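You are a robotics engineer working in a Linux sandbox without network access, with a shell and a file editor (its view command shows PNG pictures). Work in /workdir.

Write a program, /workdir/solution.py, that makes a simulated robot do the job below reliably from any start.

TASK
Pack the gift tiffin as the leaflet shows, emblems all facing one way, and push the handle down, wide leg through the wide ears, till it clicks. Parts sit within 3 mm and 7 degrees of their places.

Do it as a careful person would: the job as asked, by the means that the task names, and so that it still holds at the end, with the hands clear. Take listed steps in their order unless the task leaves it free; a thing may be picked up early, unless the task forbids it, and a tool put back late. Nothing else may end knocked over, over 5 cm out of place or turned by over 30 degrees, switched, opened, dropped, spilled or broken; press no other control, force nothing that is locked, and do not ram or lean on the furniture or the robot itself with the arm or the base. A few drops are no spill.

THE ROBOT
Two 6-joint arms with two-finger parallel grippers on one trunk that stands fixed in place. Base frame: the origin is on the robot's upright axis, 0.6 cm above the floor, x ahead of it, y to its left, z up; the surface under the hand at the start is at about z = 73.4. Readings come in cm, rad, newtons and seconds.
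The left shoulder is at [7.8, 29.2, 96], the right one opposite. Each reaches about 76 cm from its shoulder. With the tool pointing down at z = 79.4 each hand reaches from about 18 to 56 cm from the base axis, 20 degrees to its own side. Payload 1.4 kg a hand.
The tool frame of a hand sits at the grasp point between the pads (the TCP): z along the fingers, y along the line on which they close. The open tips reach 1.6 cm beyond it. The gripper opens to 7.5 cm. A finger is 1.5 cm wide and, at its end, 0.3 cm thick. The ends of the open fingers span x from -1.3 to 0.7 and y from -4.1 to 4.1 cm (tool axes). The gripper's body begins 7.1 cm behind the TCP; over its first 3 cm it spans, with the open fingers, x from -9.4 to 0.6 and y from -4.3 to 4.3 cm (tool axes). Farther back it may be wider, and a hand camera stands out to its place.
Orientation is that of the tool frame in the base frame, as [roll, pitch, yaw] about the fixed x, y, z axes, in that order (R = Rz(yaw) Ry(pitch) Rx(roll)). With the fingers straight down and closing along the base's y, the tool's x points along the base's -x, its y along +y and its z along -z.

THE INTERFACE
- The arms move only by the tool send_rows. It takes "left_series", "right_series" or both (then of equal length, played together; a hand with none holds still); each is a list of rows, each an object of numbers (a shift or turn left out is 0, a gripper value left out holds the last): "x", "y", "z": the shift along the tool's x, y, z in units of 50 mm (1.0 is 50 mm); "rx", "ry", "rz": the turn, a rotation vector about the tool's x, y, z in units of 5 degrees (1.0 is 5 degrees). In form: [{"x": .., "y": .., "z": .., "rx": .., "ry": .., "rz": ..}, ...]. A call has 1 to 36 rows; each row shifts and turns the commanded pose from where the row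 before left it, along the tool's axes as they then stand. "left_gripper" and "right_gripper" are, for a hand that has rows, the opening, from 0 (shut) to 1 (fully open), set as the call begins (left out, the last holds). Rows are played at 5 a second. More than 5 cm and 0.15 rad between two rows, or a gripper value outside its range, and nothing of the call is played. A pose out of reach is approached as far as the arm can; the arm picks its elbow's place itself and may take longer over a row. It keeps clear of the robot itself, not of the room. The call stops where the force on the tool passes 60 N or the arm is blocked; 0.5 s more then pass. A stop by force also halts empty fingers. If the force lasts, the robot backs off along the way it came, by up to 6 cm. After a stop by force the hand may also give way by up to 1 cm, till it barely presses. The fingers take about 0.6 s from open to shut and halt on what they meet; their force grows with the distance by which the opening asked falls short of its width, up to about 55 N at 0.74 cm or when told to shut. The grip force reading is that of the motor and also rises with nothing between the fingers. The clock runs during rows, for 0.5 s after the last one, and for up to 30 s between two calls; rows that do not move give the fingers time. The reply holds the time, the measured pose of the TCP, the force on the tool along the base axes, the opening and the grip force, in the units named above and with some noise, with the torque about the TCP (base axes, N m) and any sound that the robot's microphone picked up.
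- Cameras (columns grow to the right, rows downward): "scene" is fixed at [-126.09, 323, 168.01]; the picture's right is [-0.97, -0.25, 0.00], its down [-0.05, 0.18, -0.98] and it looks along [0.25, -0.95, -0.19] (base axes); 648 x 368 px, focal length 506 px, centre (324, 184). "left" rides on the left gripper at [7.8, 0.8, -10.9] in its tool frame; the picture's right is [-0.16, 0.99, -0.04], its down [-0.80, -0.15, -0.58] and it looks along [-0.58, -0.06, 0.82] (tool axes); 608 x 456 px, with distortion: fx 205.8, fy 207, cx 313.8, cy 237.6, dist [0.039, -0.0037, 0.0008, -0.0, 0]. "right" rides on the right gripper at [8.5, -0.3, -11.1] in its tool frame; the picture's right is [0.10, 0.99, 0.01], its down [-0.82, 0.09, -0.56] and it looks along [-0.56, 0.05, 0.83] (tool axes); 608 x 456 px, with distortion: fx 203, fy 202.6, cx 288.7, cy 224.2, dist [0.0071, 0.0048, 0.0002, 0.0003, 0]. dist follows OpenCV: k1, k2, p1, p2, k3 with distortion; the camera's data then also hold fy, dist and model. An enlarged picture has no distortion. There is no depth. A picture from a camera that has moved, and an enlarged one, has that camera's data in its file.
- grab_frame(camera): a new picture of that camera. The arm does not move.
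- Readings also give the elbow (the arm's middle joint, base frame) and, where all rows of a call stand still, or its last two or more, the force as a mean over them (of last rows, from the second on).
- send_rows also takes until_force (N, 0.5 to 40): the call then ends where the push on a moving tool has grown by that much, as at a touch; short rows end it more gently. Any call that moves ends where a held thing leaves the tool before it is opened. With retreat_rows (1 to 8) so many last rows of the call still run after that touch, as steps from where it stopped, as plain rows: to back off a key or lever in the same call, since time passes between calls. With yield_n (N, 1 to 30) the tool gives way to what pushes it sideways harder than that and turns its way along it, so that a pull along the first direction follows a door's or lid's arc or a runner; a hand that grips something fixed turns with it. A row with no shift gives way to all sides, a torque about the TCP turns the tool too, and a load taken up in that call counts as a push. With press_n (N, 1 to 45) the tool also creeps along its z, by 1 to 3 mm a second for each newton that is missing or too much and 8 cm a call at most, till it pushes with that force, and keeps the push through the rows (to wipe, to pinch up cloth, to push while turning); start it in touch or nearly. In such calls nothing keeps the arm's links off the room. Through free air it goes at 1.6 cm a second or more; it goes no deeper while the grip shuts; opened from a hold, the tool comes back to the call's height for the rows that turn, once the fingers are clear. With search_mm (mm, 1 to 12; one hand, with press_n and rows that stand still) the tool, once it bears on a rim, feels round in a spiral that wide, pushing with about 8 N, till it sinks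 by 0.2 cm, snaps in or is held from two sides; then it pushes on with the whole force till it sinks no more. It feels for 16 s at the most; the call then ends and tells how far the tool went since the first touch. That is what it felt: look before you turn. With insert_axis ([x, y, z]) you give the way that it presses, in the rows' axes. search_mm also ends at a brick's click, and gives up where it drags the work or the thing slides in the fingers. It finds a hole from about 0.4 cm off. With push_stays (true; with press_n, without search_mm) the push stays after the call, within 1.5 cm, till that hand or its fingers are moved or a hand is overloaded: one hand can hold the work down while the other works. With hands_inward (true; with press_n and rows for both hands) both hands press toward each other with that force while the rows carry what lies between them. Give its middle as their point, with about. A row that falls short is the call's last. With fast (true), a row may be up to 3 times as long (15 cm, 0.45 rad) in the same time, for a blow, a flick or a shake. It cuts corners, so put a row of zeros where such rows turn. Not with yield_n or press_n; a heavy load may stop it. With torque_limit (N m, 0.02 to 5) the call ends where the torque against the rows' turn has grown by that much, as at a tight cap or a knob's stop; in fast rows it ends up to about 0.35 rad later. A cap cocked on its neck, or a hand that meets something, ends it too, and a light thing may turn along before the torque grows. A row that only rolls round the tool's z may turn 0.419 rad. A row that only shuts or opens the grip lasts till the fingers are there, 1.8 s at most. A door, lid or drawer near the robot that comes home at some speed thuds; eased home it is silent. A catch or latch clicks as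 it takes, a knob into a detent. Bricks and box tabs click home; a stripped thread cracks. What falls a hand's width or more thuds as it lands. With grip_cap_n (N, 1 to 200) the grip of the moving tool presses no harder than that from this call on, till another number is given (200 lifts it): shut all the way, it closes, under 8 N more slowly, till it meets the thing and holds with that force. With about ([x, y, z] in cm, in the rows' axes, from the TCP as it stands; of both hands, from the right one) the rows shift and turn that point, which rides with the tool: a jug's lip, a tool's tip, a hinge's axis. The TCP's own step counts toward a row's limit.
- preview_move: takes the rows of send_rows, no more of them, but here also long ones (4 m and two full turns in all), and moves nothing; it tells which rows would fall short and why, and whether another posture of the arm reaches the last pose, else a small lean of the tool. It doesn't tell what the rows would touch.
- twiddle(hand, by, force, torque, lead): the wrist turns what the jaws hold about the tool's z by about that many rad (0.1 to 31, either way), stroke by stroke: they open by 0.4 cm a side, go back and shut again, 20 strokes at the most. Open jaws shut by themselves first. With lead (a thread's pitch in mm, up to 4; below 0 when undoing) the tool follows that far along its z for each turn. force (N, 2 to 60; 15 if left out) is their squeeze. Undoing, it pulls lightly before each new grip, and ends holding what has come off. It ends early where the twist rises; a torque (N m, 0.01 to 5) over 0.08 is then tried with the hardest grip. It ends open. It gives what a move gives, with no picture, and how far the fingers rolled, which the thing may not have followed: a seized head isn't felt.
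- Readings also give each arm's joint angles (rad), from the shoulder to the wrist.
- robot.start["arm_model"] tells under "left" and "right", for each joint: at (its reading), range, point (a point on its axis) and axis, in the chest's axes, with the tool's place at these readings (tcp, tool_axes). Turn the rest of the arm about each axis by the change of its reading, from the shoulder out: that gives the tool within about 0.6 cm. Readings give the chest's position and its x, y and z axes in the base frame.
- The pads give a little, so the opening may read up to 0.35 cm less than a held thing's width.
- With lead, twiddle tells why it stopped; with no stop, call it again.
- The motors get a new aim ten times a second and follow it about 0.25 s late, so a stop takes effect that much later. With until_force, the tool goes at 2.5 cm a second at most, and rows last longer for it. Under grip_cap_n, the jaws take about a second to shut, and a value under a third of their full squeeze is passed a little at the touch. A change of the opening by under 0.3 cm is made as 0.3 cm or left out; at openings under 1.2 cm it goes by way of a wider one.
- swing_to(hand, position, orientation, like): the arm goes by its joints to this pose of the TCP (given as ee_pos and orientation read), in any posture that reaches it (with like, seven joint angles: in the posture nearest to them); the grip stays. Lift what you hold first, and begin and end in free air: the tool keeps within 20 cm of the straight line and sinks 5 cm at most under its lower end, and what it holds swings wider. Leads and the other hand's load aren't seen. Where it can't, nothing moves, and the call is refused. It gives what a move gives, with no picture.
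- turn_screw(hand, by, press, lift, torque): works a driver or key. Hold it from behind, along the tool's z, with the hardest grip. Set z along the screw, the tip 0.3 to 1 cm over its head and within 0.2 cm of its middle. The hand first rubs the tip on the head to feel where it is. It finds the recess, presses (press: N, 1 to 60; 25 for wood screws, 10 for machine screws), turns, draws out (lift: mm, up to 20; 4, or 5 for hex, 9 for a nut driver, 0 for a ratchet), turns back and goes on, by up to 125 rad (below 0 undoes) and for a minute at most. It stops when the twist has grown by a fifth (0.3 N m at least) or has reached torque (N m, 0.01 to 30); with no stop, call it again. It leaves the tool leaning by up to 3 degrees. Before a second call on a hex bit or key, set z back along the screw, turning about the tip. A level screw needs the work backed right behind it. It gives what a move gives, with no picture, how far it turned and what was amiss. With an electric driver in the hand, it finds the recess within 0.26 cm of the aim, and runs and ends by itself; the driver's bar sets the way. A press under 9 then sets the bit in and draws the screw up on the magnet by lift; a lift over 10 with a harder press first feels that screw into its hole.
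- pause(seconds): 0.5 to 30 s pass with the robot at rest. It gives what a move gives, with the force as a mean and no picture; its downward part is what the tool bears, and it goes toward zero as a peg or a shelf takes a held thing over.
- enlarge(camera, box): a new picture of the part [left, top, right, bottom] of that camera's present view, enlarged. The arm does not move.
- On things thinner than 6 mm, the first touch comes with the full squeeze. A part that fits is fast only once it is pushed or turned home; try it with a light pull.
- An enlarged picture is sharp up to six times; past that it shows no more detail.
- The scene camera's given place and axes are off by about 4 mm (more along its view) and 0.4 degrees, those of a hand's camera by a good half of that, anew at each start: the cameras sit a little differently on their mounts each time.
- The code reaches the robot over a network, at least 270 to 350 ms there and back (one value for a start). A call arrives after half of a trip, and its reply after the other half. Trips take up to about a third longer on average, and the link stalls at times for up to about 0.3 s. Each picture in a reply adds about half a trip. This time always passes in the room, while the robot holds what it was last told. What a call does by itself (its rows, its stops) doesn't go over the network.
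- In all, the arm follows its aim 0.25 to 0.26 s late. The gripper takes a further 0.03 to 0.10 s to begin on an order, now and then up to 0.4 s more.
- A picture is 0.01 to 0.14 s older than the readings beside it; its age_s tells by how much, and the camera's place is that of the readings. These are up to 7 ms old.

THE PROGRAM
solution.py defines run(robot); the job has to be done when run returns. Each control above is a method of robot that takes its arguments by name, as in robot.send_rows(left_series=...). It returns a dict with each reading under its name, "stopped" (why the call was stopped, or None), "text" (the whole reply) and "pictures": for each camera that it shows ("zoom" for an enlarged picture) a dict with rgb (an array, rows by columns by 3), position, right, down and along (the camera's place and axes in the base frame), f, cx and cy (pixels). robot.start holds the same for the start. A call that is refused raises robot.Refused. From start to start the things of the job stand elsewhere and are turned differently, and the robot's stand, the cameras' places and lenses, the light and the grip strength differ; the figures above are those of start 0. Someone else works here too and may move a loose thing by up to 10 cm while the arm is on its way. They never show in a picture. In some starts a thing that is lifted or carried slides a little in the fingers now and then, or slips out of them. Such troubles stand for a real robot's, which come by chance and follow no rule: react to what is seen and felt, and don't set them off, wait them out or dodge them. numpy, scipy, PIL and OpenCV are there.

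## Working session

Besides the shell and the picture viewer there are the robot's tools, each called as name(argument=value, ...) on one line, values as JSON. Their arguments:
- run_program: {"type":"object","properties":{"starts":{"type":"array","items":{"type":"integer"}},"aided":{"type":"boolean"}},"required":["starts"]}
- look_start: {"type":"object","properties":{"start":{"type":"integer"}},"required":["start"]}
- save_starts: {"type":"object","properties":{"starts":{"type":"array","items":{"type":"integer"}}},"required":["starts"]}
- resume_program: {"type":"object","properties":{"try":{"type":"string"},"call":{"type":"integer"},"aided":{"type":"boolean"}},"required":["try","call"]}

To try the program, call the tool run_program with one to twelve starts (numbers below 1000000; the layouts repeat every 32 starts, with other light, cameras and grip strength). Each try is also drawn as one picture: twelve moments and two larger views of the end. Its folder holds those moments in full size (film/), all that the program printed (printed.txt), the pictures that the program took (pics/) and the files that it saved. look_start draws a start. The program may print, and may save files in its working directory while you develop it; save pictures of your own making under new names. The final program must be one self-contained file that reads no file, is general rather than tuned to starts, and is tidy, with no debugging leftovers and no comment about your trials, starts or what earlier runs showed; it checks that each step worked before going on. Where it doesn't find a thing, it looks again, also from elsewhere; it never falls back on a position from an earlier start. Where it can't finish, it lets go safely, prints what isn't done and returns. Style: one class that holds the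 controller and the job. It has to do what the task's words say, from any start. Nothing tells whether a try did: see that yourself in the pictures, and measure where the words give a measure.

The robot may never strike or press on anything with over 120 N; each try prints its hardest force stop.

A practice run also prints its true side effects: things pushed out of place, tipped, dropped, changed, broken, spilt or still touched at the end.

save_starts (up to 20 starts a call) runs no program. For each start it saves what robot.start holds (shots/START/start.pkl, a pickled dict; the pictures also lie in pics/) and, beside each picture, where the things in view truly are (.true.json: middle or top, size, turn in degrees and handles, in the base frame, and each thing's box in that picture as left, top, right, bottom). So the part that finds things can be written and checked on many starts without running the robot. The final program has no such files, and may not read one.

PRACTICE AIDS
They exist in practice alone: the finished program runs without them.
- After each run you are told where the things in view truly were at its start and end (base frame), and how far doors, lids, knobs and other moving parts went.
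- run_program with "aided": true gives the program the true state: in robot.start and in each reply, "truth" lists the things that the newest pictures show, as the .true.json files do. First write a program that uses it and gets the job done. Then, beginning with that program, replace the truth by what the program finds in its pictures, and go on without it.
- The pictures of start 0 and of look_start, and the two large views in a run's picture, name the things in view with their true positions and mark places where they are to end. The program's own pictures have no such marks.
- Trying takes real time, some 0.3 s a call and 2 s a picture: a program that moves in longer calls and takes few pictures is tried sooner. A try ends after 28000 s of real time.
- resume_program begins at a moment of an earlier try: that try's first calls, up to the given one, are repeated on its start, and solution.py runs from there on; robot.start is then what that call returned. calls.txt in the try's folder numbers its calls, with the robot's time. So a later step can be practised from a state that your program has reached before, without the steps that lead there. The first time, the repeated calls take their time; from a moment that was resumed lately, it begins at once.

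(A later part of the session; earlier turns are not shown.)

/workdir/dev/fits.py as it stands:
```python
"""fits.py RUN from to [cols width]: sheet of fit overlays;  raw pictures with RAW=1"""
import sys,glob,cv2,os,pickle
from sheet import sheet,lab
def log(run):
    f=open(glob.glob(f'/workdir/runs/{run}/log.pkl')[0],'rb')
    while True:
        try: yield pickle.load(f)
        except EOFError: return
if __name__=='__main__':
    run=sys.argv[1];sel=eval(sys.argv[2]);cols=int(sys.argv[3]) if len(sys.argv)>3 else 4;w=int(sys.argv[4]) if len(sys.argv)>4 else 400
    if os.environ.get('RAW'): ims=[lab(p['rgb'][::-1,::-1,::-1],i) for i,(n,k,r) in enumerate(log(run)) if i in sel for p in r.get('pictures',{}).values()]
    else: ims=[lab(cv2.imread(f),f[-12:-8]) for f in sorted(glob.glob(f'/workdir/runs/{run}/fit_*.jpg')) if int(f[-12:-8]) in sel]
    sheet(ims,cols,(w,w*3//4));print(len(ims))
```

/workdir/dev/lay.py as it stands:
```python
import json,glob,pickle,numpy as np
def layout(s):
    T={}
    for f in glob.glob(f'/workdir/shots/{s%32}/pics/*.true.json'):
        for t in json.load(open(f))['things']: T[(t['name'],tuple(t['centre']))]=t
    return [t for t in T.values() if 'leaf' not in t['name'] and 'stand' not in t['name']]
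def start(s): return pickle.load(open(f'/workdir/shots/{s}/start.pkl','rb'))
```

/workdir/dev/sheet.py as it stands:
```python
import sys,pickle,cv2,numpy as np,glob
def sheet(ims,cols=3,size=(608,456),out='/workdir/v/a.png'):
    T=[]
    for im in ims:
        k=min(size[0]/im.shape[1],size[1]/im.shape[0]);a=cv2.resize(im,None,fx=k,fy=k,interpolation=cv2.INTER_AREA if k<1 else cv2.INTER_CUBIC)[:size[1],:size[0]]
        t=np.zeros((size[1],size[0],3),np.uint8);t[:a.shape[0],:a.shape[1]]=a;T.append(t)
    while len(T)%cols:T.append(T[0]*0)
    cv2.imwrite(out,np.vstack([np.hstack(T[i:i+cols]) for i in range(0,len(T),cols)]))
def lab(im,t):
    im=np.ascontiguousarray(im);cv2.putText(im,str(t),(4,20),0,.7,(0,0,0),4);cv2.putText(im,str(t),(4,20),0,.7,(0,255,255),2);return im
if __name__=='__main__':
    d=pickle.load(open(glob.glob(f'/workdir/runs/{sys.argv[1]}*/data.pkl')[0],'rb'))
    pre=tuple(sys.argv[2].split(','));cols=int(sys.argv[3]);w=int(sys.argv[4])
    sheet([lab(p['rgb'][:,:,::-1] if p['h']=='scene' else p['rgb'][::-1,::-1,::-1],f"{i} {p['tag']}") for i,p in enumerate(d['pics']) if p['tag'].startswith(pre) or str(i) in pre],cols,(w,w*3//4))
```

```bash
cd /workdir && cat dev/lib.py dev/st.py; cat > dev/track.py <<'E'
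import sys,pickle,numpy as np
def log(run):
    f=open('/workdir/runs/%s/log.pkl'%run,'rb')
    while 1:
        try: yield pickle.load(f)
        except EOFError: return
if __name__=='__main__':
    last=None
    for n,(name,k,r) in enumerate(log(sys.argv[1])):
        T=r.get('truth') or []
        if isinstance(T,dict): T=T['things']
        if not r.get('pictures') or n<int(sys.argv[3]): continue
        s=[(t['name'][:4],t['centre'],t['yaw'],t['tilt']) for t in T if any(w in t['name'] for w in sys.argv[2].split(','))]
        s=' '.join('%s%s y%d t%s'%x for x in s)
        if s!=last: print(n,int(r.get('clock',0)),s)
        last=s
E
python3 dev/track.py 023_start13 choco,deep 105
```

```text
import glob
for f in sorted(glob.glob('/workdir/src/*.py')): exec(compile(open(f).read(),f,'exec'))
import pickle,json,time,sys
from sheet import sheet,lab
np.set_printoptions(precision=3,suppress=True,linewidth=170)
def cam_of(p):
    C=shift(*p['position']);C[:3,:3]=Rotation.from_matrix(np.c_[p['right'],p['down'],p['along']]).as_matrix();return C
def undist(p,k=1):
    K=np.array([[p['f'],0,p['cx']-.5],[0,p['fy'],p['cy']-.5],[0,0,1]]);K2=np.array([[p['f']*k,0,p['cx']*k-.5],[0,p['f']*k,p['cy']*k-.5],[0,0,1]])
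    m=cv2.initUndistortRectifyMap(K,np.array(p['dist'],float),None,K2,(608*k,456*k),cv2.CV_32FC1)
    return {**p,'rgb':cv2.remap(p['rgb'],*m,cv2.INTER_CUBIC),'f':p['f']*k,'cx':p['cx']*k,'cy':p['cy']*k}
def draw(v,shape,M,above=-9,k=1,im=None,flip=True):
    if im is None:
        im=(255*(v.rgb[:,:,::-1]/max(np.percentile(v.rgb,99),100)).clip(0,1)**.7*(.75+.25*v.clear[...,None])).astype(np.uint8)
        im=cv2.resize(im,None,fx=k,fy=k,interpolation=cv2.INTER_CUBIC)
    e=outline(v,shape,M,above);z=v.focal/e.seen[:,2];o,s=nearest_edges(v,e,max(1.5,.04*z.mean()))
    for u,g,c in zip(e.pixels,(s>0)&(abs(o)<np.maximum(.06*z,1.4)),pixels_at(v.clear,e.pixels)):
        cv2.circle(im,tuple(np.rint(((u+.5)*k-.5)*16).astype(int).clip(-1e6,1e6).astype(int)),int(20*k**.5),(255,128,0) if not c else (0,255,0) if g else (0,0,255),-1,cv2.LINE_AA,4)
    return im[::-1,::-1] if flip else im
def rp(r,h):
    T=shift(*r[h+'_ee_pos']);T[:3,:3]=Rotation.from_euler('xyz',r[h+'_orientation']).as_matrix();return T
def shape_of(n): return DEEP_TIN if 'deep' in n else TUB if 'tub' in n else LID if 'lid' in n else HANDLE if 'handle' in n else FLAT_TIN
def true_pose(t): return shift(*t['centre'][:2],t['foot_top_z'][0])@turn(Z,t['yaw']*DEG)
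from lib import *
from fits import log
import lib
def state(run,call):
    f=[f for f in sorted(glob.glob(f'/workdir/runs/{run}/state_*.pkl')) if int(f[-8:-4])<=call][-1]
    job=TiffinPacker.__new__(TiffinPacker);u=pickle.Unpickler(open(f,'rb'));u.persistent_load=lambda n:vars(lib)[n];vars(job).update(u.load());return job
def view_at(job,L,call):
    n,k,r=L[call];arm=job.arms[k['camera']=='right'];job.reading=[r for n,k,r in L[:call] if 'clock' in r][-1]
    job.robot=Record(enlarge=lambda **k:r);return job.picture(arm)
114 0 deep[40.4, 35.3, 78.4] y-27 t0 choc[40.4, 35.4, 79.8] y-138 t0 choc[40.5, 35.7, 76.7] y-157 t0
```

```bash
cd /workdir && python3 dev/track.py 023_start13 choco,deep 75; awk '$1>=92 && $1<=114' runs/023_start13/trace.txt | cut -c1-170;  python3 dev/track.py 023_start12 choco,deep 88; awk '$1>=106 && $1<=123' runs/023_start12/trace.txt | cut -c1-170
```

```text
79 0 deep[40.4, 35.3, 78.4] y-27 t0 choc[51.8, 9.8, 76.3] y180 t0 choc[40.4, 35.4, 76.7] y-157 t0
90 0 deep[40.4, 35.3, 78.4] y-27 t0 choc[51.6, 9.7, 82.0] y180 t1 choc[40.4, 35.4, 76.7] y-157 t0
92 0 deep[40.4, 35.3, 78.4] y-27 t0 choc[40.5, 35.0, 87.7] y-140 t2 choc[40.4, 35.4, 76.7] y-157 t0
95 0 deep[40.4, 35.3, 78.4] y-27 t0 choc[40.3, 35.2, 85.5] y-139 t1 choc[40.4, 35.4, 76.7] y-157 t0
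99 0 deep[40.4, 35.3, 78.4] y-27 t0 choc[40.5, 35.2, 80.6] y-139 t1 choc[40.4, 35.4, 76.7] y-157 t0
114 0 deep[40.4, 35.3, 78.4] y-27 t0 choc[40.4, 35.4, 79.8] y-138 t0 choc[40.5, 35.7, 76.7] y-157 t0
  92  194   load second choco tub sup 0.92 sh 0.71 [39.62 35.71 86.04] y42.0 l0.9 moved [0.00 0.00 0.00 -0.00 0.00 -0.00] w5.23 ERR[-0.90 0.72 -0.13] tilt 2
  92  194   see l deep tin sup 0.86 sh 0.75 lead 0 #10 [39.59 36.06 74.49] y-26.7 l0.1 mf 78/31 s0.984 t74.51 ERR[-0.81 0.75 -0.22] dyaw 0.3
  93  197      . [0.30 0.14 -0.11 0.03 -0.53 -0.01] z87.1 F [-0 0 2] w5.23
  94  199      . [0.20 0.13 0.01 0.06 -0.64 -0.01] z87.1 F [-5 -0 -1] w5.23
  94  199   settled in 2 [0.20 0.13 0.01 0.06 -0.64 -0.01] F [-5 -0 -1]
  95  199   load second choco tub sup 0.95 sh 0.74 [39.42 35.91 83.85] y43.4 l0.7 moved [-0.00 -0.00 0.00 -0.00 0.00 0.00] w5.23 ERR[-0.87 0.71 -0.12] tilt 1
  95  199   see l deep tin sup 0.85 sh 0.76 lead 0 #10 [39.62 36.03 74.49] y-26.7 l0.1 mf 79/32 s0.984 t74.51 ERR[-0.78 0.72 -0.22] dyaw 0.3
  96  202      . [-0.02 0.04 -0.07 0.01 -0.46 -0.10] z85.2 F [-0 -0 3] w5.23
  97  204      . [-0.16 -0.01 -0.01 0.01 -0.44 -0.10] z83.7 F [-0 -0 3] w5.23
  98  206      . [0.09 -0.01 -0.02 0.01 -0.42 -0.10] z82.2 F [-0 0 4] w5.23
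  99  206   load second choco tub sup 0.85 sh 0.76 lead 0 [39.51 36.05 78.88] y43.5 l0.4 moved [0.00 -0.00 0.00 -0.00 0.00 0.00] w5.23 ERR[-0.98 0.85 -0.20] tilt 1
  99  206   see l deep tin sup 0.89 sh 0.83 lead 0 #10 [39.59 36.09 74.49] y-26.6 l0.2 mf 82/33 s0.984 t74.51 ERR[-0.81 0.78 -0.22] dyaw 0.4
 100  208      . [-0.04 -0.08 0.06 -0.11 -0.32 -0.23] z81.5 F [-2 -1 4] w5.23
 101  210      . [-0.07 -0.12 0.06 -0.19 -0.22 -0.25] z81.5 F [-1 -1 2] w5.23
 102  212      . [-0.06 -0.14 0.04 -0.41 -0.21 -0.21] z81.5 F [2 0 2] w5.23
 103  214      . [0.04 -0.05 0.06 -0.54 -0.12 -0.14] z81.5 F [4 1 0] w5.23
 104  215      . [0.03 -0.08 0.06 -0.66 -0.13 -0.29] z81.5 F [-5 -0 0] w5.23
 105  217      . [-0.09 0.08 -0.00 -0.59 0.01 -0.25] z81.5 F [-2 0 0] w5.23
 106  219      . [-0.06 0.01 0.01 -0.59 0.01 -0.36] z81.5 F [-3 0 0] w5.23
 107  220      . [-0.05 0.03 0.01 -0.59 0.01 -0.36] z81.5 F [3 -0 -1] w5.23
 108  222      . [-0.05 0.03 0.01 -0.59 0.01 -0.36] z81.5 F [3 2 -0] w5.23
 108  222   settled in 9 [-0.05 0.03 0.01 -0.59 0.01 -0.36] F [3 2 -0]
 109  223      . [0.11 -0.02 -0.12 -0.64 -0.24 -0.35] z81.3 F [-0 -1 3] w5.23
 109  223   LET_GO
 111  227      . [0.06 -0.05 0.22 -0.56 -0.10 -0.42] z82.7 F [0 0 -4] w6.01
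 112  229      . [0.10 -0.05 0.20 -0.56 -0.16 -0.44] z87.3 F [-0 -0 -4] w6.01
 112  229  INSPECT
 113  233   went l [42.7 35.7 89.8] q [0.17 0.66 -0.28 1.23 -0.06 0.00] miss [0.1 -0.1 -0.2 -1.1 0.0 -0.7]
 114  233   see l deep tin sup 0.83 sh 1.00 lead 0 #11 [39.61 35.84 74.52] y-26.9 l0.0 mf 82/34 s0.984 t74.50 ERR[-0.79 0.54 -0.18] dyaw 0.1
 114  233  SEATED second choco tub [0.02 0.08 0.00] yaw 26.9 lean 0.0 TRUE[0.0 0.1] dz0.1 y-111 t0
 114  233  PICK yellow tin left cost 1.7 tilt 20 to [39.61 35.84 81.37] y-26.9 l0.0
91 0 deep[33.6, -4.4, 78.0] y8 t0 choc[33.6, -4.4, 76.2] y56 t0 choc[37.1, -19.0, 75.7] y-58 t0
103 0 deep[33.6, -4.4, 78.0] y8 t0 choc[33.6, -4.4, 76.2] y56 t0 choc[37.0, -19.0, 81.5] y-58 t0
105 0 deep[33.6, -4.4, 78.0] y8 t0 choc[33.6, -4.4, 76.2] y56 t0 choc[34.0, -4.3, 87.2] y-32 t1
108 0 deep[33.6, -4.4, 78.0] y8 t0 choc[33.6, -4.4, 76.2] y56 t0 choc[33.5, -4.2, 85.0] y-30 t1
113 0 deep[33.6, -4.4, 78.0] y8 t0 choc[33.6, -4.4, 76.2] y56 t0 choc[33.6, -4.1, 80.1] y-30 t1
123 0 deep[33.8, -4.2, 78.0] y8 t0 choc[33.9, -4.0, 76.2] y56 t0 choc[33.7, -4.2, 79.3] y-31 t0
152 0 deep[33.8, -4.1, 78.0] y8 t0 choc[33.9, -3.9, 76.2] y56 t0 choc[33.6, -4.2, 79.3] y-31 t0
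281 0 deep[33.9, -4.4, 78.0] y8 t0 choc[34.0, -4.2, 76.2] y56 t0 choc[33.7, -4.5, 79.3] y-31 t0
306 0 deep[34.1, -4.2, 78.0] y8 t0 choc[34.2, -4.0, 76.2] y56 t0 choc[34.0, -4.3, 79.3] y-31 t0
345 0 deep[34.2, -4.2, 78.0] y8 t0 choc[34.3, -4.0, 76.2] y56 t0 choc[34.0, -4.3, 79.3] y-30 t0
 106  233      . [0.16 0.26 -0.09 0.52 -0.57 -0.03] z87.0 F [0 -0 2] w5.33
 107  234      . [0.09 -0.01 0.05 0.19 -0.10 -0.30] z87.0 F [1 1 1] w5.33
 107  234   settled in 2 [0.09 -0.01 0.05 0.19 -0.10 -0.30] F [1 1 1]
 108  234   load second choco tub sup 0.94 sh 0.76 [32.81 -4.66 83.52] y28.4 l0.2 moved [0.00 0.00 0.00 -0.00 0.00 0.00] w5.33 ERR[-0.69 -0.46 0.07] tilt 1
 108  234   see r deep tin sup 0.88 sh 0.74 lead 0 #10 [32.95 -4.70 74.03] y8.1 l0.1 mf 104/34 s1.003 t74.03 ERR[-0.65 -0.31 -0.21] dyaw 0.1
 109  237      . [-0.03 -0.06 0.02 0.09 -0.02 -0.22] z86.5 F [-0 -1 1] w5.33
 110  239      . [-0.03 -0.01 -0.20 0.08 -0.02 -0.22] z85.0 F [0 -0 3] w5.33
 111  241      . [0.00 0.02 -0.03 0.12 0.02 -0.20] z83.5 F [-0 0 3] w5.33
 112  242      . [0.06 0.01 -0.09 0.12 0.03 -0.20] z82.0 F [-1 -1 1] w5.33
 113  242   load second choco tub sup 0.88 sh 0.74 lead 0 [32.90 -4.68 78.58] y28.3 l0.1 moved [0.00 -0.00 -0.00 -0.00 -0.00 0.00] w5.33 ERR[-0.70 -0.58 0.04] tilt 1
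 113  242   see r deep tin sup 0.91 sh 0.83 lead 0 #10 [33.02 -4.75 74.05] y8.0 l0.1 mf 107/35 s1.003 t74.04 ERR[-0.57 -0.36 -0.19] dyaw 0.0
 114  245      . [-0.01 -0.13 -0.00 -0.30 0.02 -0.18] z81.3 F [-2 -0 4] w5.33
 115  247      . [-0.06 -0.14 0.05 -0.46 0.11 -0.20] z81.3 F [-0 1 3] w5.33
 116  249      . [-0.04 -0.11 0.04 -0.46 0.11 -0.20] z81.3 F [-1 1 3] w5.33
 117  250      . [-0.00 -0.02 0.07 -0.46 0.11 -0.20] z81.3 F [-0 1 2] w5.33
 117  250   settled in 4 [-0.00 -0.02 0.07 -0.46 0.11 -0.20] F [-0 1 2]
 118  252      . [0.01 0.03 -0.08 -0.46 0.10 -0.20] z81.1 F [-1 -0 3] w5.33
 118  252   LET_GO
 120  255      . [-0.12 0.06 0.26 -0.54 0.18 -0.20] z82.6 F [-0 1 -4] w6.14
 121  258      . [-0.17 -0.02 0.41 -0.53 0.17 -0.36] z87.1 F [0 -0 -4] w6.14
 121  258  INSPECT
 122  262   went r [33.5 -1.9 89.3] q [0.87 0.74 -0.40 1.26 -0.02 -0.37] miss [-0.1 -0.1 0.1 -1.4 -0.2 0.3]
 123  262   see r deep tin sup 0.78 sh 1.00 lead 0 #11 [33.04 -4.58 74.05] y8.0 l0.0 mf 108/36 s1.003 t74.02 ERR[-0.76 -0.38 -0.19] dyaw -0.0
 123  262  SEATED second choco tub [-0.17 -0.05 0.00] yaw -8.0 lean 0.0 TRUE[-0.1 0.0] dz0.0 y-39 t0
 123  262  PICK yellow tin left cost 1.6 tilt 20 to [33.04 -4.58 81.03] y8.0 l0.0
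```

```bash
cd /workdir && cat > dev/shove.py <<'E'
"""true displacement of stack parts between the last look with a load and the next look"""
import sys,glob,re,numpy as np
from track import log
for d in sorted(glob.glob('/workdir/runs/'+sys.argv[1])):
    run=d.split('/')[-1]
    T={}
    for n,(name,k,r) in enumerate(log(run)):
        if r.get('pictures') and r.get('truth'): T[n]=r['truth']['things'] if isinstance(r['truth'],dict) else r['truth']
    out=[];last=None
    for l in open(d+'/trace.txt'):
        w=l.split()
        if len(w)<4: continue
        if w[2]=='load': last=int(w[0])
        if 'SEATED' in w[2] and last:
            a,b=T[last],T[max(n for n in T if n<=int(w[0]))];last=None;s=w[3][:3]
            deep=[t for t in a if 'deep' in t['name']]
            for t in a:
                if deep and np.linalg.norm(np.subtract(t['centre'],deep[0]['centre'])[:2])<1.5:
                    u=min([u for u in b if u['name']==t['name']] or [t],key=lambda u:np.linalg.norm(np.subtract(u['centre'],t['centre'])))
                    m=np.subtract(u['centre'],t['centre'])
                    if abs(m[2])<.15 and np.linalg.norm(m[:2])>.12: s+=' %s(%.1f,%.1f)'%(t['name'][:4],*m[:2])
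            out.append(s)
    print(run,' | '.join(out))
E
cd dev; python3 shove.py "02[23]*"
```

```text
022_start3 fir | sec | yel | che | red | jam | lid
022_start4 fir | sec | yel | che | red | jam | lid yell(0.1,-0.1) chee(0.1,-0.1) red (0.2,-0.1) jam (0.2,-0.1) | han deep(0.2,-0.2) choc(0.2,0.0) choc(0.2,-0.1) chee(0.2,-0.1) red (0.2,0.0) jam (0.1,-0.1) tiff(0.2,0.0)
022_start5 fir | sec | yel choc(-0.1,-0.1) | che | red | jam | lid | han tiff(0.0,0.2)
022_start6 fir | sec choc(0.1,-0.1) | yel | che
023_start10 fir | sec | yel | che | red | jam | lid deep(0.8,-0.3) choc(0.8,-0.3) choc(0.7,-0.3) yell(0.8,-0.3) chee(0.8,-0.2) red (0.8,-0.3) jam (0.8,-0.3)
023_start12 fir | sec deep(0.2,0.2) choc(0.3,0.4) | yel | che | red | jam red (0.1,0.1) | lid deep(0.1,-0.3) choc(0.1,-0.3) choc(0.1,-0.3) yell(0.3,-0.4) chee(0.2,-0.5) red (0.3,-0.5) jam (0.3,-0.5) | lid deep(0.2,0.2) choc(0.2,0.2) choc(0.3,0.2) yell(0.2,0.2) chee(0.3,0.3) red (0.4,0.3) jam (0.4,0.3) | han yell(0.1,0.2) red (0.0,0.2) jam (0.0,0.2) tiff(0.1,0.1)
023_start13 fir | sec choc(0.1,0.3) | yel | che | red yell(-0.1,-0.1) | jam | lid | han
023_start14 fir
023_start15 fir | sec | yel | che | red | jam | lid | han
023_start6 fir | sec | yel | che | red | jam | lid | han
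023_start7 fir deep(-0.1,-0.1) | sec | yel | che | red | jam | lid | han
023_start9 fir | sec | yel | che | red | jam | lid | han
```

```bash
cd /workdir && awk '/PICK lid/{f=1} f' runs/023_start10/trace.txt | sed -n 13,60p | cut -c1-170; awk '$1>=273 && $1<=281' runs/023_start12/trace.txt | cut -c1-170
```

```text
 291  607   load lid sup 0.98 sh 0.73 [33.98 68.97 79.31] y-1.9 l1.0 moved [-0.14 0.05 -0.07 -0.74 0.33 0.28] w2.05 ERR[-1.49 0.37 0.18]
 291  607  STACK
 292  614   went l [35.5 21.6 96.8] q [-0.26 -0.02 0.31 0.87 -0.07 0.06] miss [-0.1 0.1 -0.1 0.5 0.4 -0.9]
 293  614   load lid sup 0.87 sh 0.72 [36.10 21.17 93.65] y-79.7 l0.7 moved [0.01 -0.01 0.02 0.03 -0.03 -0.01] w2.05 ERR[-1.51 0.29 -0.09] tilt 1
 293  614   see l red tin sup 0.81 sh 0.61 lead 0 #19 [36.06 21.20 84.69] y-30.7 l0.0 mf 100/63 s1.003 t73.45 ERR[-1.53 0.21 -0.20] dyaw 0.3
 294  618      . [0.35 0.14 -0.25 0.09 -0.54 -0.11] z94.8 F [-0 2 1] w2.05
 295  620      . [0.16 -0.01 0.02 -0.09 -0.78 -0.14] z94.8 F [-2 1 0] w2.05
 296  621      . [-0.02 0.08 0.04 -0.03 -0.27 -0.13] z94.8 F [1 -1 2] w2.05
 296  621   settled in 3 [-0.02 0.08 0.04 -0.03 -0.27 -0.13] F [1 -1 2]
 297  621   load lid sup 0.97 sh 0.72 [36.09 21.10 91.48] y-80.6 l0.3 moved [-0.01 0.00 -0.01 0.01 -0.01 -0.00] w2.05 ERR[-1.40 0.40 -0.05]
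 297  621   see l red tin sup 0.85 sh 0.58 lead 0 #19 [36.11 21.32 84.69] y-30.6 l0.0 mf 101/64 s1.003 t73.45 ERR[-1.49 0.32 -0.20] dyaw 0.4
 298  624      . [0.06 -0.03 0.04 -0.09 -0.17 -0.20] z93.2 F [-1 -1 2] w2.05
 298  624   settled in 1 [0.06 -0.03 0.04 -0.09 -0.17 -0.20] F [-1 -1 2]
 299  626      . [-0.02 -0.07 -0.02 -0.05 -0.07 -0.20] z92.6 F [-1 0 2] w2.05
 300  627      . [-0.26 0.03 -0.24 0.02 0.44 -0.12] z92.2 F [-1 -0 9] w2.05
 301  628      . [-0.70 0.18 -0.35 0.63 1.90 -0.09] z92.0 F [0 -1 15] w2.05
 301  628   LET_GO
 303  633      . [-0.13 0.21 0.41 0.28 0.56 0.19] z93.4 F [1 0 -4] w3.23
 304  635      . [-0.20 0.14 0.37 0.28 0.51 0.19] z98.3 F [0 1 -3] w3.23
 305  635   see l lid sup 0.97 sh 1.00 #20 [36.91 20.98 89.20] y-80.6 l1.7 mf 101/65 s1.003 t73.45 ERR[-1.53 0.40 -0.04] tilt 2
 305  635  UNSEATED lid [0.80 -0.34 0.23] yaw -50.0 lean 1.7 TRUE[0.0 -0.1] dz0.0 y187 t2
 305  635  PICK lid left cost 1.3 tilt 22 to [36.11 21.32 88.96] y-30.6 l0.0
 306  638   went l [36.3 21.2 98.7] q [-0.27 -0.01 0.22 0.92 -0.05 0.05] miss [0.2 0.1 0.3 0.6 0.2 0.3]
 307  638   see l lid sup 0.93 sh 1.00 #20 [36.92 20.98 89.17] y-80.6 l1.7 mf 102/66 s1.003 t73.45 ERR[-1.53 0.39 -0.07] tilt 2
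 308  641      . [-0.18 0.05 -0.14 0.10 -0.09 0.19] z95.8 F [-0 -0 3] w4.26
 309  641   see l lid sup 0.97 sh 1.00 #20 [36.90 20.98 89.15] y-80.6 l1.6 mf 102/67 s1.003 t73.45 ERR[-1.55 0.40 -0.09] tilt 2
 310  644      . [-0.05 0.03 -0.05 0.13 -0.04 0.19] z95.0 F [1 0 2] w4.26
 310  644   settled in 1 [-0.05 0.03 -0.05 0.13 -0.04 0.19] F [1 0 2]
 311  645      . [0.04 -0.00 0.05 0.15 0.02 0.19] z93.6 F [1 0 2] w4.26
 312  647      . [0.03 -0.10 0.00 0.11 -0.08 0.02] z92.6 F [-0 1 3] w4.26
 313  649      . [0.01 -0.00 0.07 0.13 -0.03 0.19] z92.6 F [-2 2 2] w4.26
 313  649   settled in 2 [0.01 -0.00 0.07 0.13 -0.03 0.19] F [-2 2 2]
 315  652      . [-0.12 0.06 0.47 0.10 -0.12 0.19] z94.6 F [1 1 -5] w2.05
 316  655      . [-0.11 0.04 0.17 0.14 -0.02 0.19] z98.6 F [0 1 -4] w2.05
 317  655   load lid sup 0.98 sh 0.74 [36.97 20.93 95.09] y-80.6 l1.6 moved [0.00 0.00 0.00 0.00 -0.00 0.00] w2.05 ERR[-1.37 0.34 0.05] tilt 2
 317  655  STACK
 318  658   went l [35.6 21.5 96.9] q [-0.27 -0.01 0.29 0.89 -0.06 0.06] miss [0.2 -0.0 -0.0 -0.2 -0.6 -0.0]
 319  658   load lid sup 0.96 sh 0.75 [35.89 21.33 93.51] y-80.5 l0.6 moved [0.00 0.00 0.00 0.00 0.00 0.00] w2.05 ERR[-1.40 0.42 -0.02]
 319  658   NOT l red tin sup 0.39 sh 0.63 lead 0
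 319  658   RAISE in look the red tin is not where it was 
 319  658  RECOVER
 321  662      . [0.19 -0.04 -0.02 -0.16 -0.61 -0.05] z96.9 F [3 -0 1] w2.05
 321  662  SEARCH
 322  662  SET_ASIDE
 322  662   PUT_DOWN
 323  667    went l [37.5 7.3 82.9] q [-0.62 0.44 0.32 0.40 0.01 -0.12] miss [0.3 -0.2 -0.0 -0.7 -0.6 0.8]
 324  667    load lid sup 0.99 sh 0.74 [37.73 7.20 79.47] y-90.8 l0.8 moved [0.00 0.00 0.00 0.00 0.00 -0.00] w2.05 ERR[-1.35 0.38 0.03] tilt 1
 325  670       . [-2.91 2.12 -1.86 3.69 5.56 0.77] z78.4 F [-2 2 25] w2.05
 273  606      . [-0.01 0.05 -0.01 -0.11 0.04 0.09] z94.0 F [2 -2 1] w1.95
 273  606   settled in 6 [-0.01 0.05 -0.01 -0.11 0.04 0.09] F [2 -2 1]
 274  607      . [0.06 -0.09 -0.02 -0.40 -0.14 0.07] z93.4 F [3 -4 2] w1.95
 275  609      . [-0.05 -0.05 -0.25 -0.26 0.05 -0.06] z93.0 F [2 -1 5] w1.95
 276  610      . [-0.21 0.24 -0.37 0.52 0.52 -0.00] z92.8 F [2 -2 9] w1.95
 277  612      . [-0.24 0.36 -0.47 1.24 0.99 0.04] z92.5 F [1 -0 15] w1.95
 277  612   LET_GO
 279  615      . [-0.02 0.01 0.40 0.30 0.47 0.07] z94.0 F [-3 3 -3] w3.13
 280  618      . [-0.16 0.18 0.25 0.50 0.57 0.15] z99.1 F [-6 6 -3] w3.13
 281  618   see l lid sup 0.94 sh 1.00 #18 [33.37 -4.98 89.65] y-61.3 l0.6 mf 153/63 s1.002 t73.99 ERR[-0.62 -0.27 0.02]
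 281  618  UNSEATED lid [0.18 -0.47 0.14] yaw -70.0 lean 0.6 TRUE[-0.1 -0.1] dz-0.1 y-65 t0
 281  618  PICK lid right cost 1.4 tilt 19 to [33.19 -4.51 89.51] y8.7 l0.0
```

```bash
cd /workdir && awk '$1>=99 && $1<=145' runs/023_start14/trace.txt | grep -v SEARCH | cut -c1-150 | head -30; python3 dev/fits.py 023_start14 "[101,121,167]" 3 500; cp v/a.png v/b.png; grep -v "   \. \|settled" runs/023_start7/trace.txt | grep -B3 -A1 RAISE | cut -c1-150
```

```text
  99  192   see l deep tin sup 0.91 sh 1.00 lead 0 #10 [39.90 27.02 73.87] y-125.8 l0.0 mf 90/27 s1.003 t73.88 ERR[-0.80 0.62 0.13] dyaw 0.2
  99  192  SEATED first choco tub [-0.02 -0.03 0.00] yaw 125.8 lean 0.0 TRUE[0.0 0.0] dz0.1 y236 t0
  99  192  PICK second choco tub left cost 6.1 tilt 0 to [36.00 10.00 73.88] y0.0 l0.0
 100  198   went l [20.5 16.4 82.9] q [-0.67 0.08 0.82 0.64 -0.06 -0.37] miss [0.1 -0.2 0.1 -0.4 0.5 0.1]
 101  198   NOT l second choco tub sup 0.49 sh 1.00
 101  198   RAISE in look the second choco tub is not where it was 
 101  198  RECOVER
 102  200      . [0.07 -0.24 0.10 -0.44 0.49 0.13] z82.9 F [4 -2 -1] w7.49
 104  200   NOT l second choco tub sup 0.50 sh 1.00
 104  200  INSPECT
 105  205   went l [42.1 24.1 89.5] q [-0.22 0.64 -0.22 1.22 -0.03 0.42] miss [-0.0 0.1 -0.0 0.2 0.8 -0.9]
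 106  205   see l deep tin sup 0.92 sh 1.00 lead 0 #10 [39.91 27.24 73.87] y-125.6 l0.1 mf 95/28 s1.003 t73.88 ERR[-0.79 0.83 0.14] dyaw 0.4
 107  211  went l [31.8 21.3 98.5] q [-0.26 0.24 -0.01 1.43 0.00 -0.61] miss [-0.2 0.1 0.3 0.4 0.7 0.1]
 109  215  went l [32.3 12.8 100.6] q [-0.52 0.08 0.06 1.17 -0.00 -0.61] miss [0.0 -0.0 0.1 0.1 -0.1 -0.2]
 111  220  went l [28.4 43.8 98.8] q [0.52 0.24 -0.01 1.43 0.00 0.00] miss [0.1 0.0 0.0 -1.0 0.7 -0.5]
 113  224  went l [26.9 51.9 100.5] q [0.79 0.08 0.06 1.17 -0.00 0.00] miss [0.2 0.1 0.1 -0.4 -0.1 -0.4]
 116  233  went r [26.7 -6.0 100.2] q [0.79 0.08 0.06 1.17 0.00 0.61] miss [0.1 0.1 0.1 0.1 -0.4 -0.4]
 118  233   see r second choco tub sup 0.97 sh 1.00 #8 [20.83 16.28 73.91] y-1.1 l0.0 mf 95/29 s1.003 t73.90 ERR[-0.57 0.28 0.17]
 118  233  PICK second choco tub left cost 6.1 tilt 0 to [36.00 11.00 73.90] y0.0 l0.0
 120  247   went l [20.6 16.4 82.9] q [-0.67 0.08 0.82 0.64 -0.06 -0.36] miss [0.1 -0.1 0.0 -0.1 0.7 -0.1]
 121  247   NOT l second choco tub sup 0.49 sh 1.00
 121  247   RAISE in look the second choco tub is not where it was 
 121  247  RECOVER
 122  249      . [0.08 -0.14 0.04 -0.08 0.66 -0.06] z82.9 F [1 -0 3] w7.49
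 124  249   NOT l second choco tub sup 0.49 sh 1.00
 124  249  INSPECT
 125  255   went l [41.7 24.7 92.5] q [-0.21 0.59 -0.28 1.31 -0.02 0.42] miss [-0.0 0.1 0.0 0.3 0.9 -0.5]
 126  255   see l deep tin sup 0.89 sh 1.00 lead 0 #10 [39.92 27.24 73.89] y-125.5 l0.1 mf 97/30 s1.003 t73.90 ERR[-0.77 0.83 0.16] dyaw 0.5
 127  261  went l [31.9 21.3 98.5] q [-0.26 0.24 -0.01 1.43 0.00 -0.61] miss [-0.2 0.0 0.1 0.3 0.5 0.1]
 129  261   NOT l second choco tub sup 0.37 sh 1.00
3
  58  141   went l [69.6 10.4 83.0] q [-0.28 1.13 -0.67 0.21 -0.12 0.08] miss [-0.2 -0.2 -0.4 0.1 0.7 -0.7]
  59  141   see l first choco tub sup 0.98 sh 1.00 #4 [70.28 9.92 74.08] y-13.4 l0.0 mf 51/22 s1.039 t74.09 ERR[-0.12 -0.38 -0.11]
  61  143   see l first choco tub sup 0.94 sh 1.00 #4 [70.38 10.15 74.06] y-35.8 l0.0 mf 60/23 s1.040 t74.07 ERR[-0.02 -0.16 -0.13]
  71  165   RAISE in follow a pose is out of the left hand's reach 
  71  165  RECOVER
  72  167   RAISE in follow a pose is out of the left hand's reach 
  72  167  PUT_DOWN
--
 225  488   went l [39.8 3.6 83.6] q [-0.67 0.55 0.12 0.54 0.04 -0.10] miss [-0.5 -0.2 -0.1 -0.6 1.1 -1.1]
 226  488   see l jam tub sup 0.95 sh 1.00 #0 [40.26 3.25 74.06] y-2.9 l0.0 mf 158/53 s1.037 t74.00 ERR[-0.24 -0.35 -0.14]
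 228  491   NOT l jam tub sup 0.19 sh 1.00
 228  491   RAISE in look the jam tub is not where it was 
 228  491  RECOVER
--
 262  562   went l [21.3 35.1 83.6] q [0.29 -0.28 1.07 0.62 -0.08 0.52] miss [-0.4 -0.4 -0.2 -1.1 -0.6 0.2]
 263  562   see l lid sup 0.63 sh 1.00 #3 [21.66 35.08 73.99] y0.2 l0.1 mf 173/61 s1.038 t73.98 ERR[-0.34 -0.32 -0.09]
 265  565   NOT l lid sup 0.40 sh 0.93
 265  565   RAISE in look the lid is not where it was 
 265  565  RECOVER
--
 273  582  PICK lid left cost 4.2 tilt 10 to [26.92 0.78 90.10] y-64.6 l0.0
 274  590   went l [21.2 35.1 83.6] q [0.29 -0.28 1.07 0.62 -0.08 0.53] miss [0.1 -0.0 0.0 0.0 -0.6 -0.9]
 275  590   NOT l lid sup 0.56 sh 1.00
 275  590   RAISE in look the lid is not where it was 
 275  590  RECOVER
--
 283  608  PICK lid left cost 4.4 tilt 10 to [26.93 0.78 90.11] y-64.6 l0.0
 284  616   went l [21.3 35.3 83.6] q [0.30 -0.28 1.06 0.63 -0.08 0.54] miss [0.0 -0.0 0.2 0.0 -0.4 -0.5]
 285  616   NOT l lid sup 0.58 sh 1.00
 285  616   RAISE in look the lid is not where it was 
 285  616  RECOVER
--
 294  638  PICK lid left cost 4.4 tilt 10 to [26.93 0.79 90.11] y-64.6 l0.0
 295  646   went l [21.3 35.2 83.6] q [0.30 -0.28 1.06 0.62 -0.08 0.53] miss [0.0 0.1 0.2 0.0 -0.3 -0.6]
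 296  646   NOT l lid sup 0.59 sh 1.00
 296  646   RAISE in look the lid is not where it was 
 296  646  RECOVER
--
 305  670   went l [21.3 35.2 83.6] q [0.28 -0.28 1.06 0.65 -0.11 0.78] miss [0.1 -0.0 0.1 0.2 -0.4 -1.0]
 306  670   see l lid sup 0.66 sh 1.00 #3 [21.66 35.09 74.01] y-0.0 l0.2 mf 182/66 s1.038 t74.00 ERR[-0.33 -0.31 -0.07]
 308  674   NOT l lid sup 0.52 sh 0.93
 308  674   RAISE in look the lid is not where it was 
 308  674  RECOVER
--
 324  702   see l red tin sup 0.92 sh 0.37 lead 0 #19 [26.97 0.75 85.67] y-64.6 l0.0 mf 188/70 s1.038 t74.00 ERR[-0.13 -0.34 -0.14] dyaw 0.4
 327  708   load lid sup 0.99 sh 0.71 [26.88 0.90 92.54] y35.1 l0.4 moved [0.00 0.00 -0.00 -0.00 -0.00 0.00] w2.13 ERR[-0.21 -0.31 0.06] tilt 1
 327  708   NOT l red tin sup 0.93 sh 0.34 lead 0
 327  708   RAISE in look the red tin is not where it was 
 327  708  RECOVER
```

View /workdir/v/b.png

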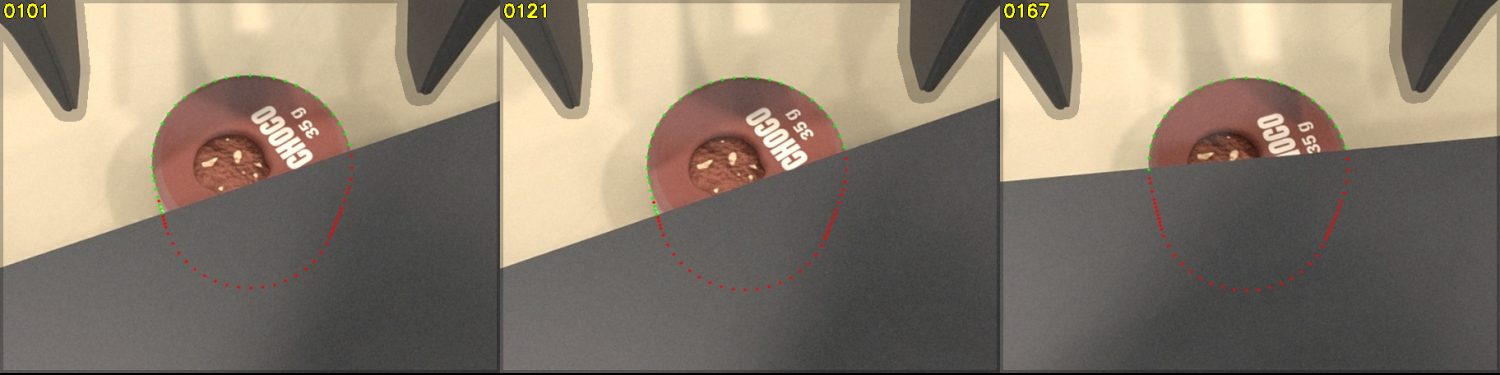

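```bash
cd /workdir && awk '$1>=55 && $1<=82' runs/023_start7/trace.txt | cut -c1-170; cd dev; python3 - <<'E'
from lib import *
from lay import *
for n in range(32):
    s=['%s(%.0f,%.0f)'%(t['name'][:9],*t['centre'][:2]) for t in layout(n) if t['centre'][0]<25 and abs(t['centre'][1])<48]
    if s: print(n,*s)
E
```

```text
  55  121   see r deep tin sup 0.91 sh 0.99 lead 26 #9 [27.01 1.21 74.11] y-63.9 l0.2 mf 50/21 s1.040 t74.07 ERR[-0.19 -0.09 -0.09] dyaw 0.1
  55  121  PICK first choco tub left cost 8.8 tilt 51 to [40.00 12.00 74.07] y0.0 l0.0
  58  141   went l [69.6 10.4 83.0] q [-0.28 1.13 -0.67 0.21 -0.12 0.08] miss [-0.2 -0.2 -0.4 0.1 0.7 -0.7]
  59  141   see l first choco tub sup 0.98 sh 1.00 #4 [70.28 9.92 74.08] y-13.4 l0.0 mf 51/22 s1.039 t74.09 ERR[-0.12 -0.38 -0.11]
  60  143      . [0.24 -0.00 0.20 -0.26 -0.87 -0.23] z80.3 F [-12 3 2] w7.49
  61  143   see l first choco tub sup 0.94 sh 1.00 #4 [70.38 10.15 74.06] y-35.8 l0.0 mf 60/23 s1.040 t74.07 ERR[-0.02 -0.16 -0.13]
  62  149      . [-0.24 0.11 -0.18 0.27 0.73 -0.10] z79.5 F [1 -1 2] w7.49
  63  150      . [0.56 -0.05 0.92 0.07 -0.85 0.10] z79.5 F [9 -2 -3] w7.49
  64  152      . [-0.37 0.13 -0.62 0.36 0.81 0.07] z79.5 F [-11 2 2] w7.49
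  65  154      . [0.45 0.02 0.88 0.05 -0.92 0.09] z79.5 F [13 -2 -3] w7.49
  65  154   settled in 4 [0.45 0.02 0.88 0.05 -0.92 0.09] F [13 -2 -3]
  66  155      . [-0.23 0.02 -0.54 0.22 0.36 -0.01] z78.1 F [-9 2 2] w7.49
  67  157      . [0.16 0.03 0.20 0.10 -0.54 0.07] z77.1 F [-11 2 3] w7.49
  68  159      . [-0.31 0.12 -0.09 0.35 0.57 0.12] z77.1 F [3 -2 0] w7.49
  69  160      . [0.41 -0.03 0.68 0.08 -0.85 0.22] z77.1 F [13 -4 -3] w7.49
  69  160   settled in 3 [0.41 -0.03 0.68 0.08 -0.85 0.22] F [13 -4 -3]
  71  165      . [0.15 -0.08 0.60 0.21 -0.20 0.19] z79.0 F [4 -1 -3] w5.55
  71  165   RAISE in follow a pose is out of the left hand's reach 
  71  165  RECOVER
  72  167   RAISE in follow a pose is out of the left hand's reach 
  72  167  PUT_DOWN
  73  171   went l [39.2 12.4 82.9] q [-0.50 0.18 1.01 -0.53 0.06 -0.06] miss [-0.7 0.5 -0.0 -0.7 -1.1 0.9]
  74  171   load first choco tub sup 0.79 sh 0.79 [41.52 10.84 79.97] y-11.0 l0.6 moved [-0.55 -0.20 0.90 0.03 -0.62 -0.04] w5.55 ERR[0.74 -0.97 -0.42] tilt 1
  75  175      . [-0.37 0.01 0.26 -0.44 -0.81 0.35] z78.5 F [-2 1 1] w5.55
  76  176      . [-0.33 0.14 -0.03 -0.29 -0.45 0.58] z78.5 F [2 -1 -5] w5.55
  77  178      . [0.08 -0.01 0.09 -0.51 -0.78 0.55] z78.5 F [4 -1 -5] w5.55
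  77  178   settled in 3 [0.08 -0.01 0.09 -0.51 -0.78 0.55] F [4 -1 -5]
  78  180      . [0.11 -0.13 0.10 -0.63 -1.07 0.49] z77.4 F [0 -0 3] w5.55
  79  181      . [0.20 -0.04 0.04 -0.70 -1.21 0.55] z76.9 F [-2 2 3] w5.55
  79  181   LET_GO
  81  186      . [-0.31 0.19 -0.32 0.05 0.21 0.75] z82.9 F [0 0 -5] w6.04
  82  186   see l first choco tub sup 1.00 sh 0.93 #10 [38.95 12.79 74.09] y-9.8 l0.0 mf 60/24 s1.039 t74.08 ERR[-0.05 -0.41 -0.10]
  82  186  PICK first choco tub left cost 1.7 tilt 14 to [26.99 1.22 74.59] y-63.9 l0.0
7 tiffin li(22,35)
12 red tiffi(23,44)
14 choco coo(21,16) cheese co(24,31)
```

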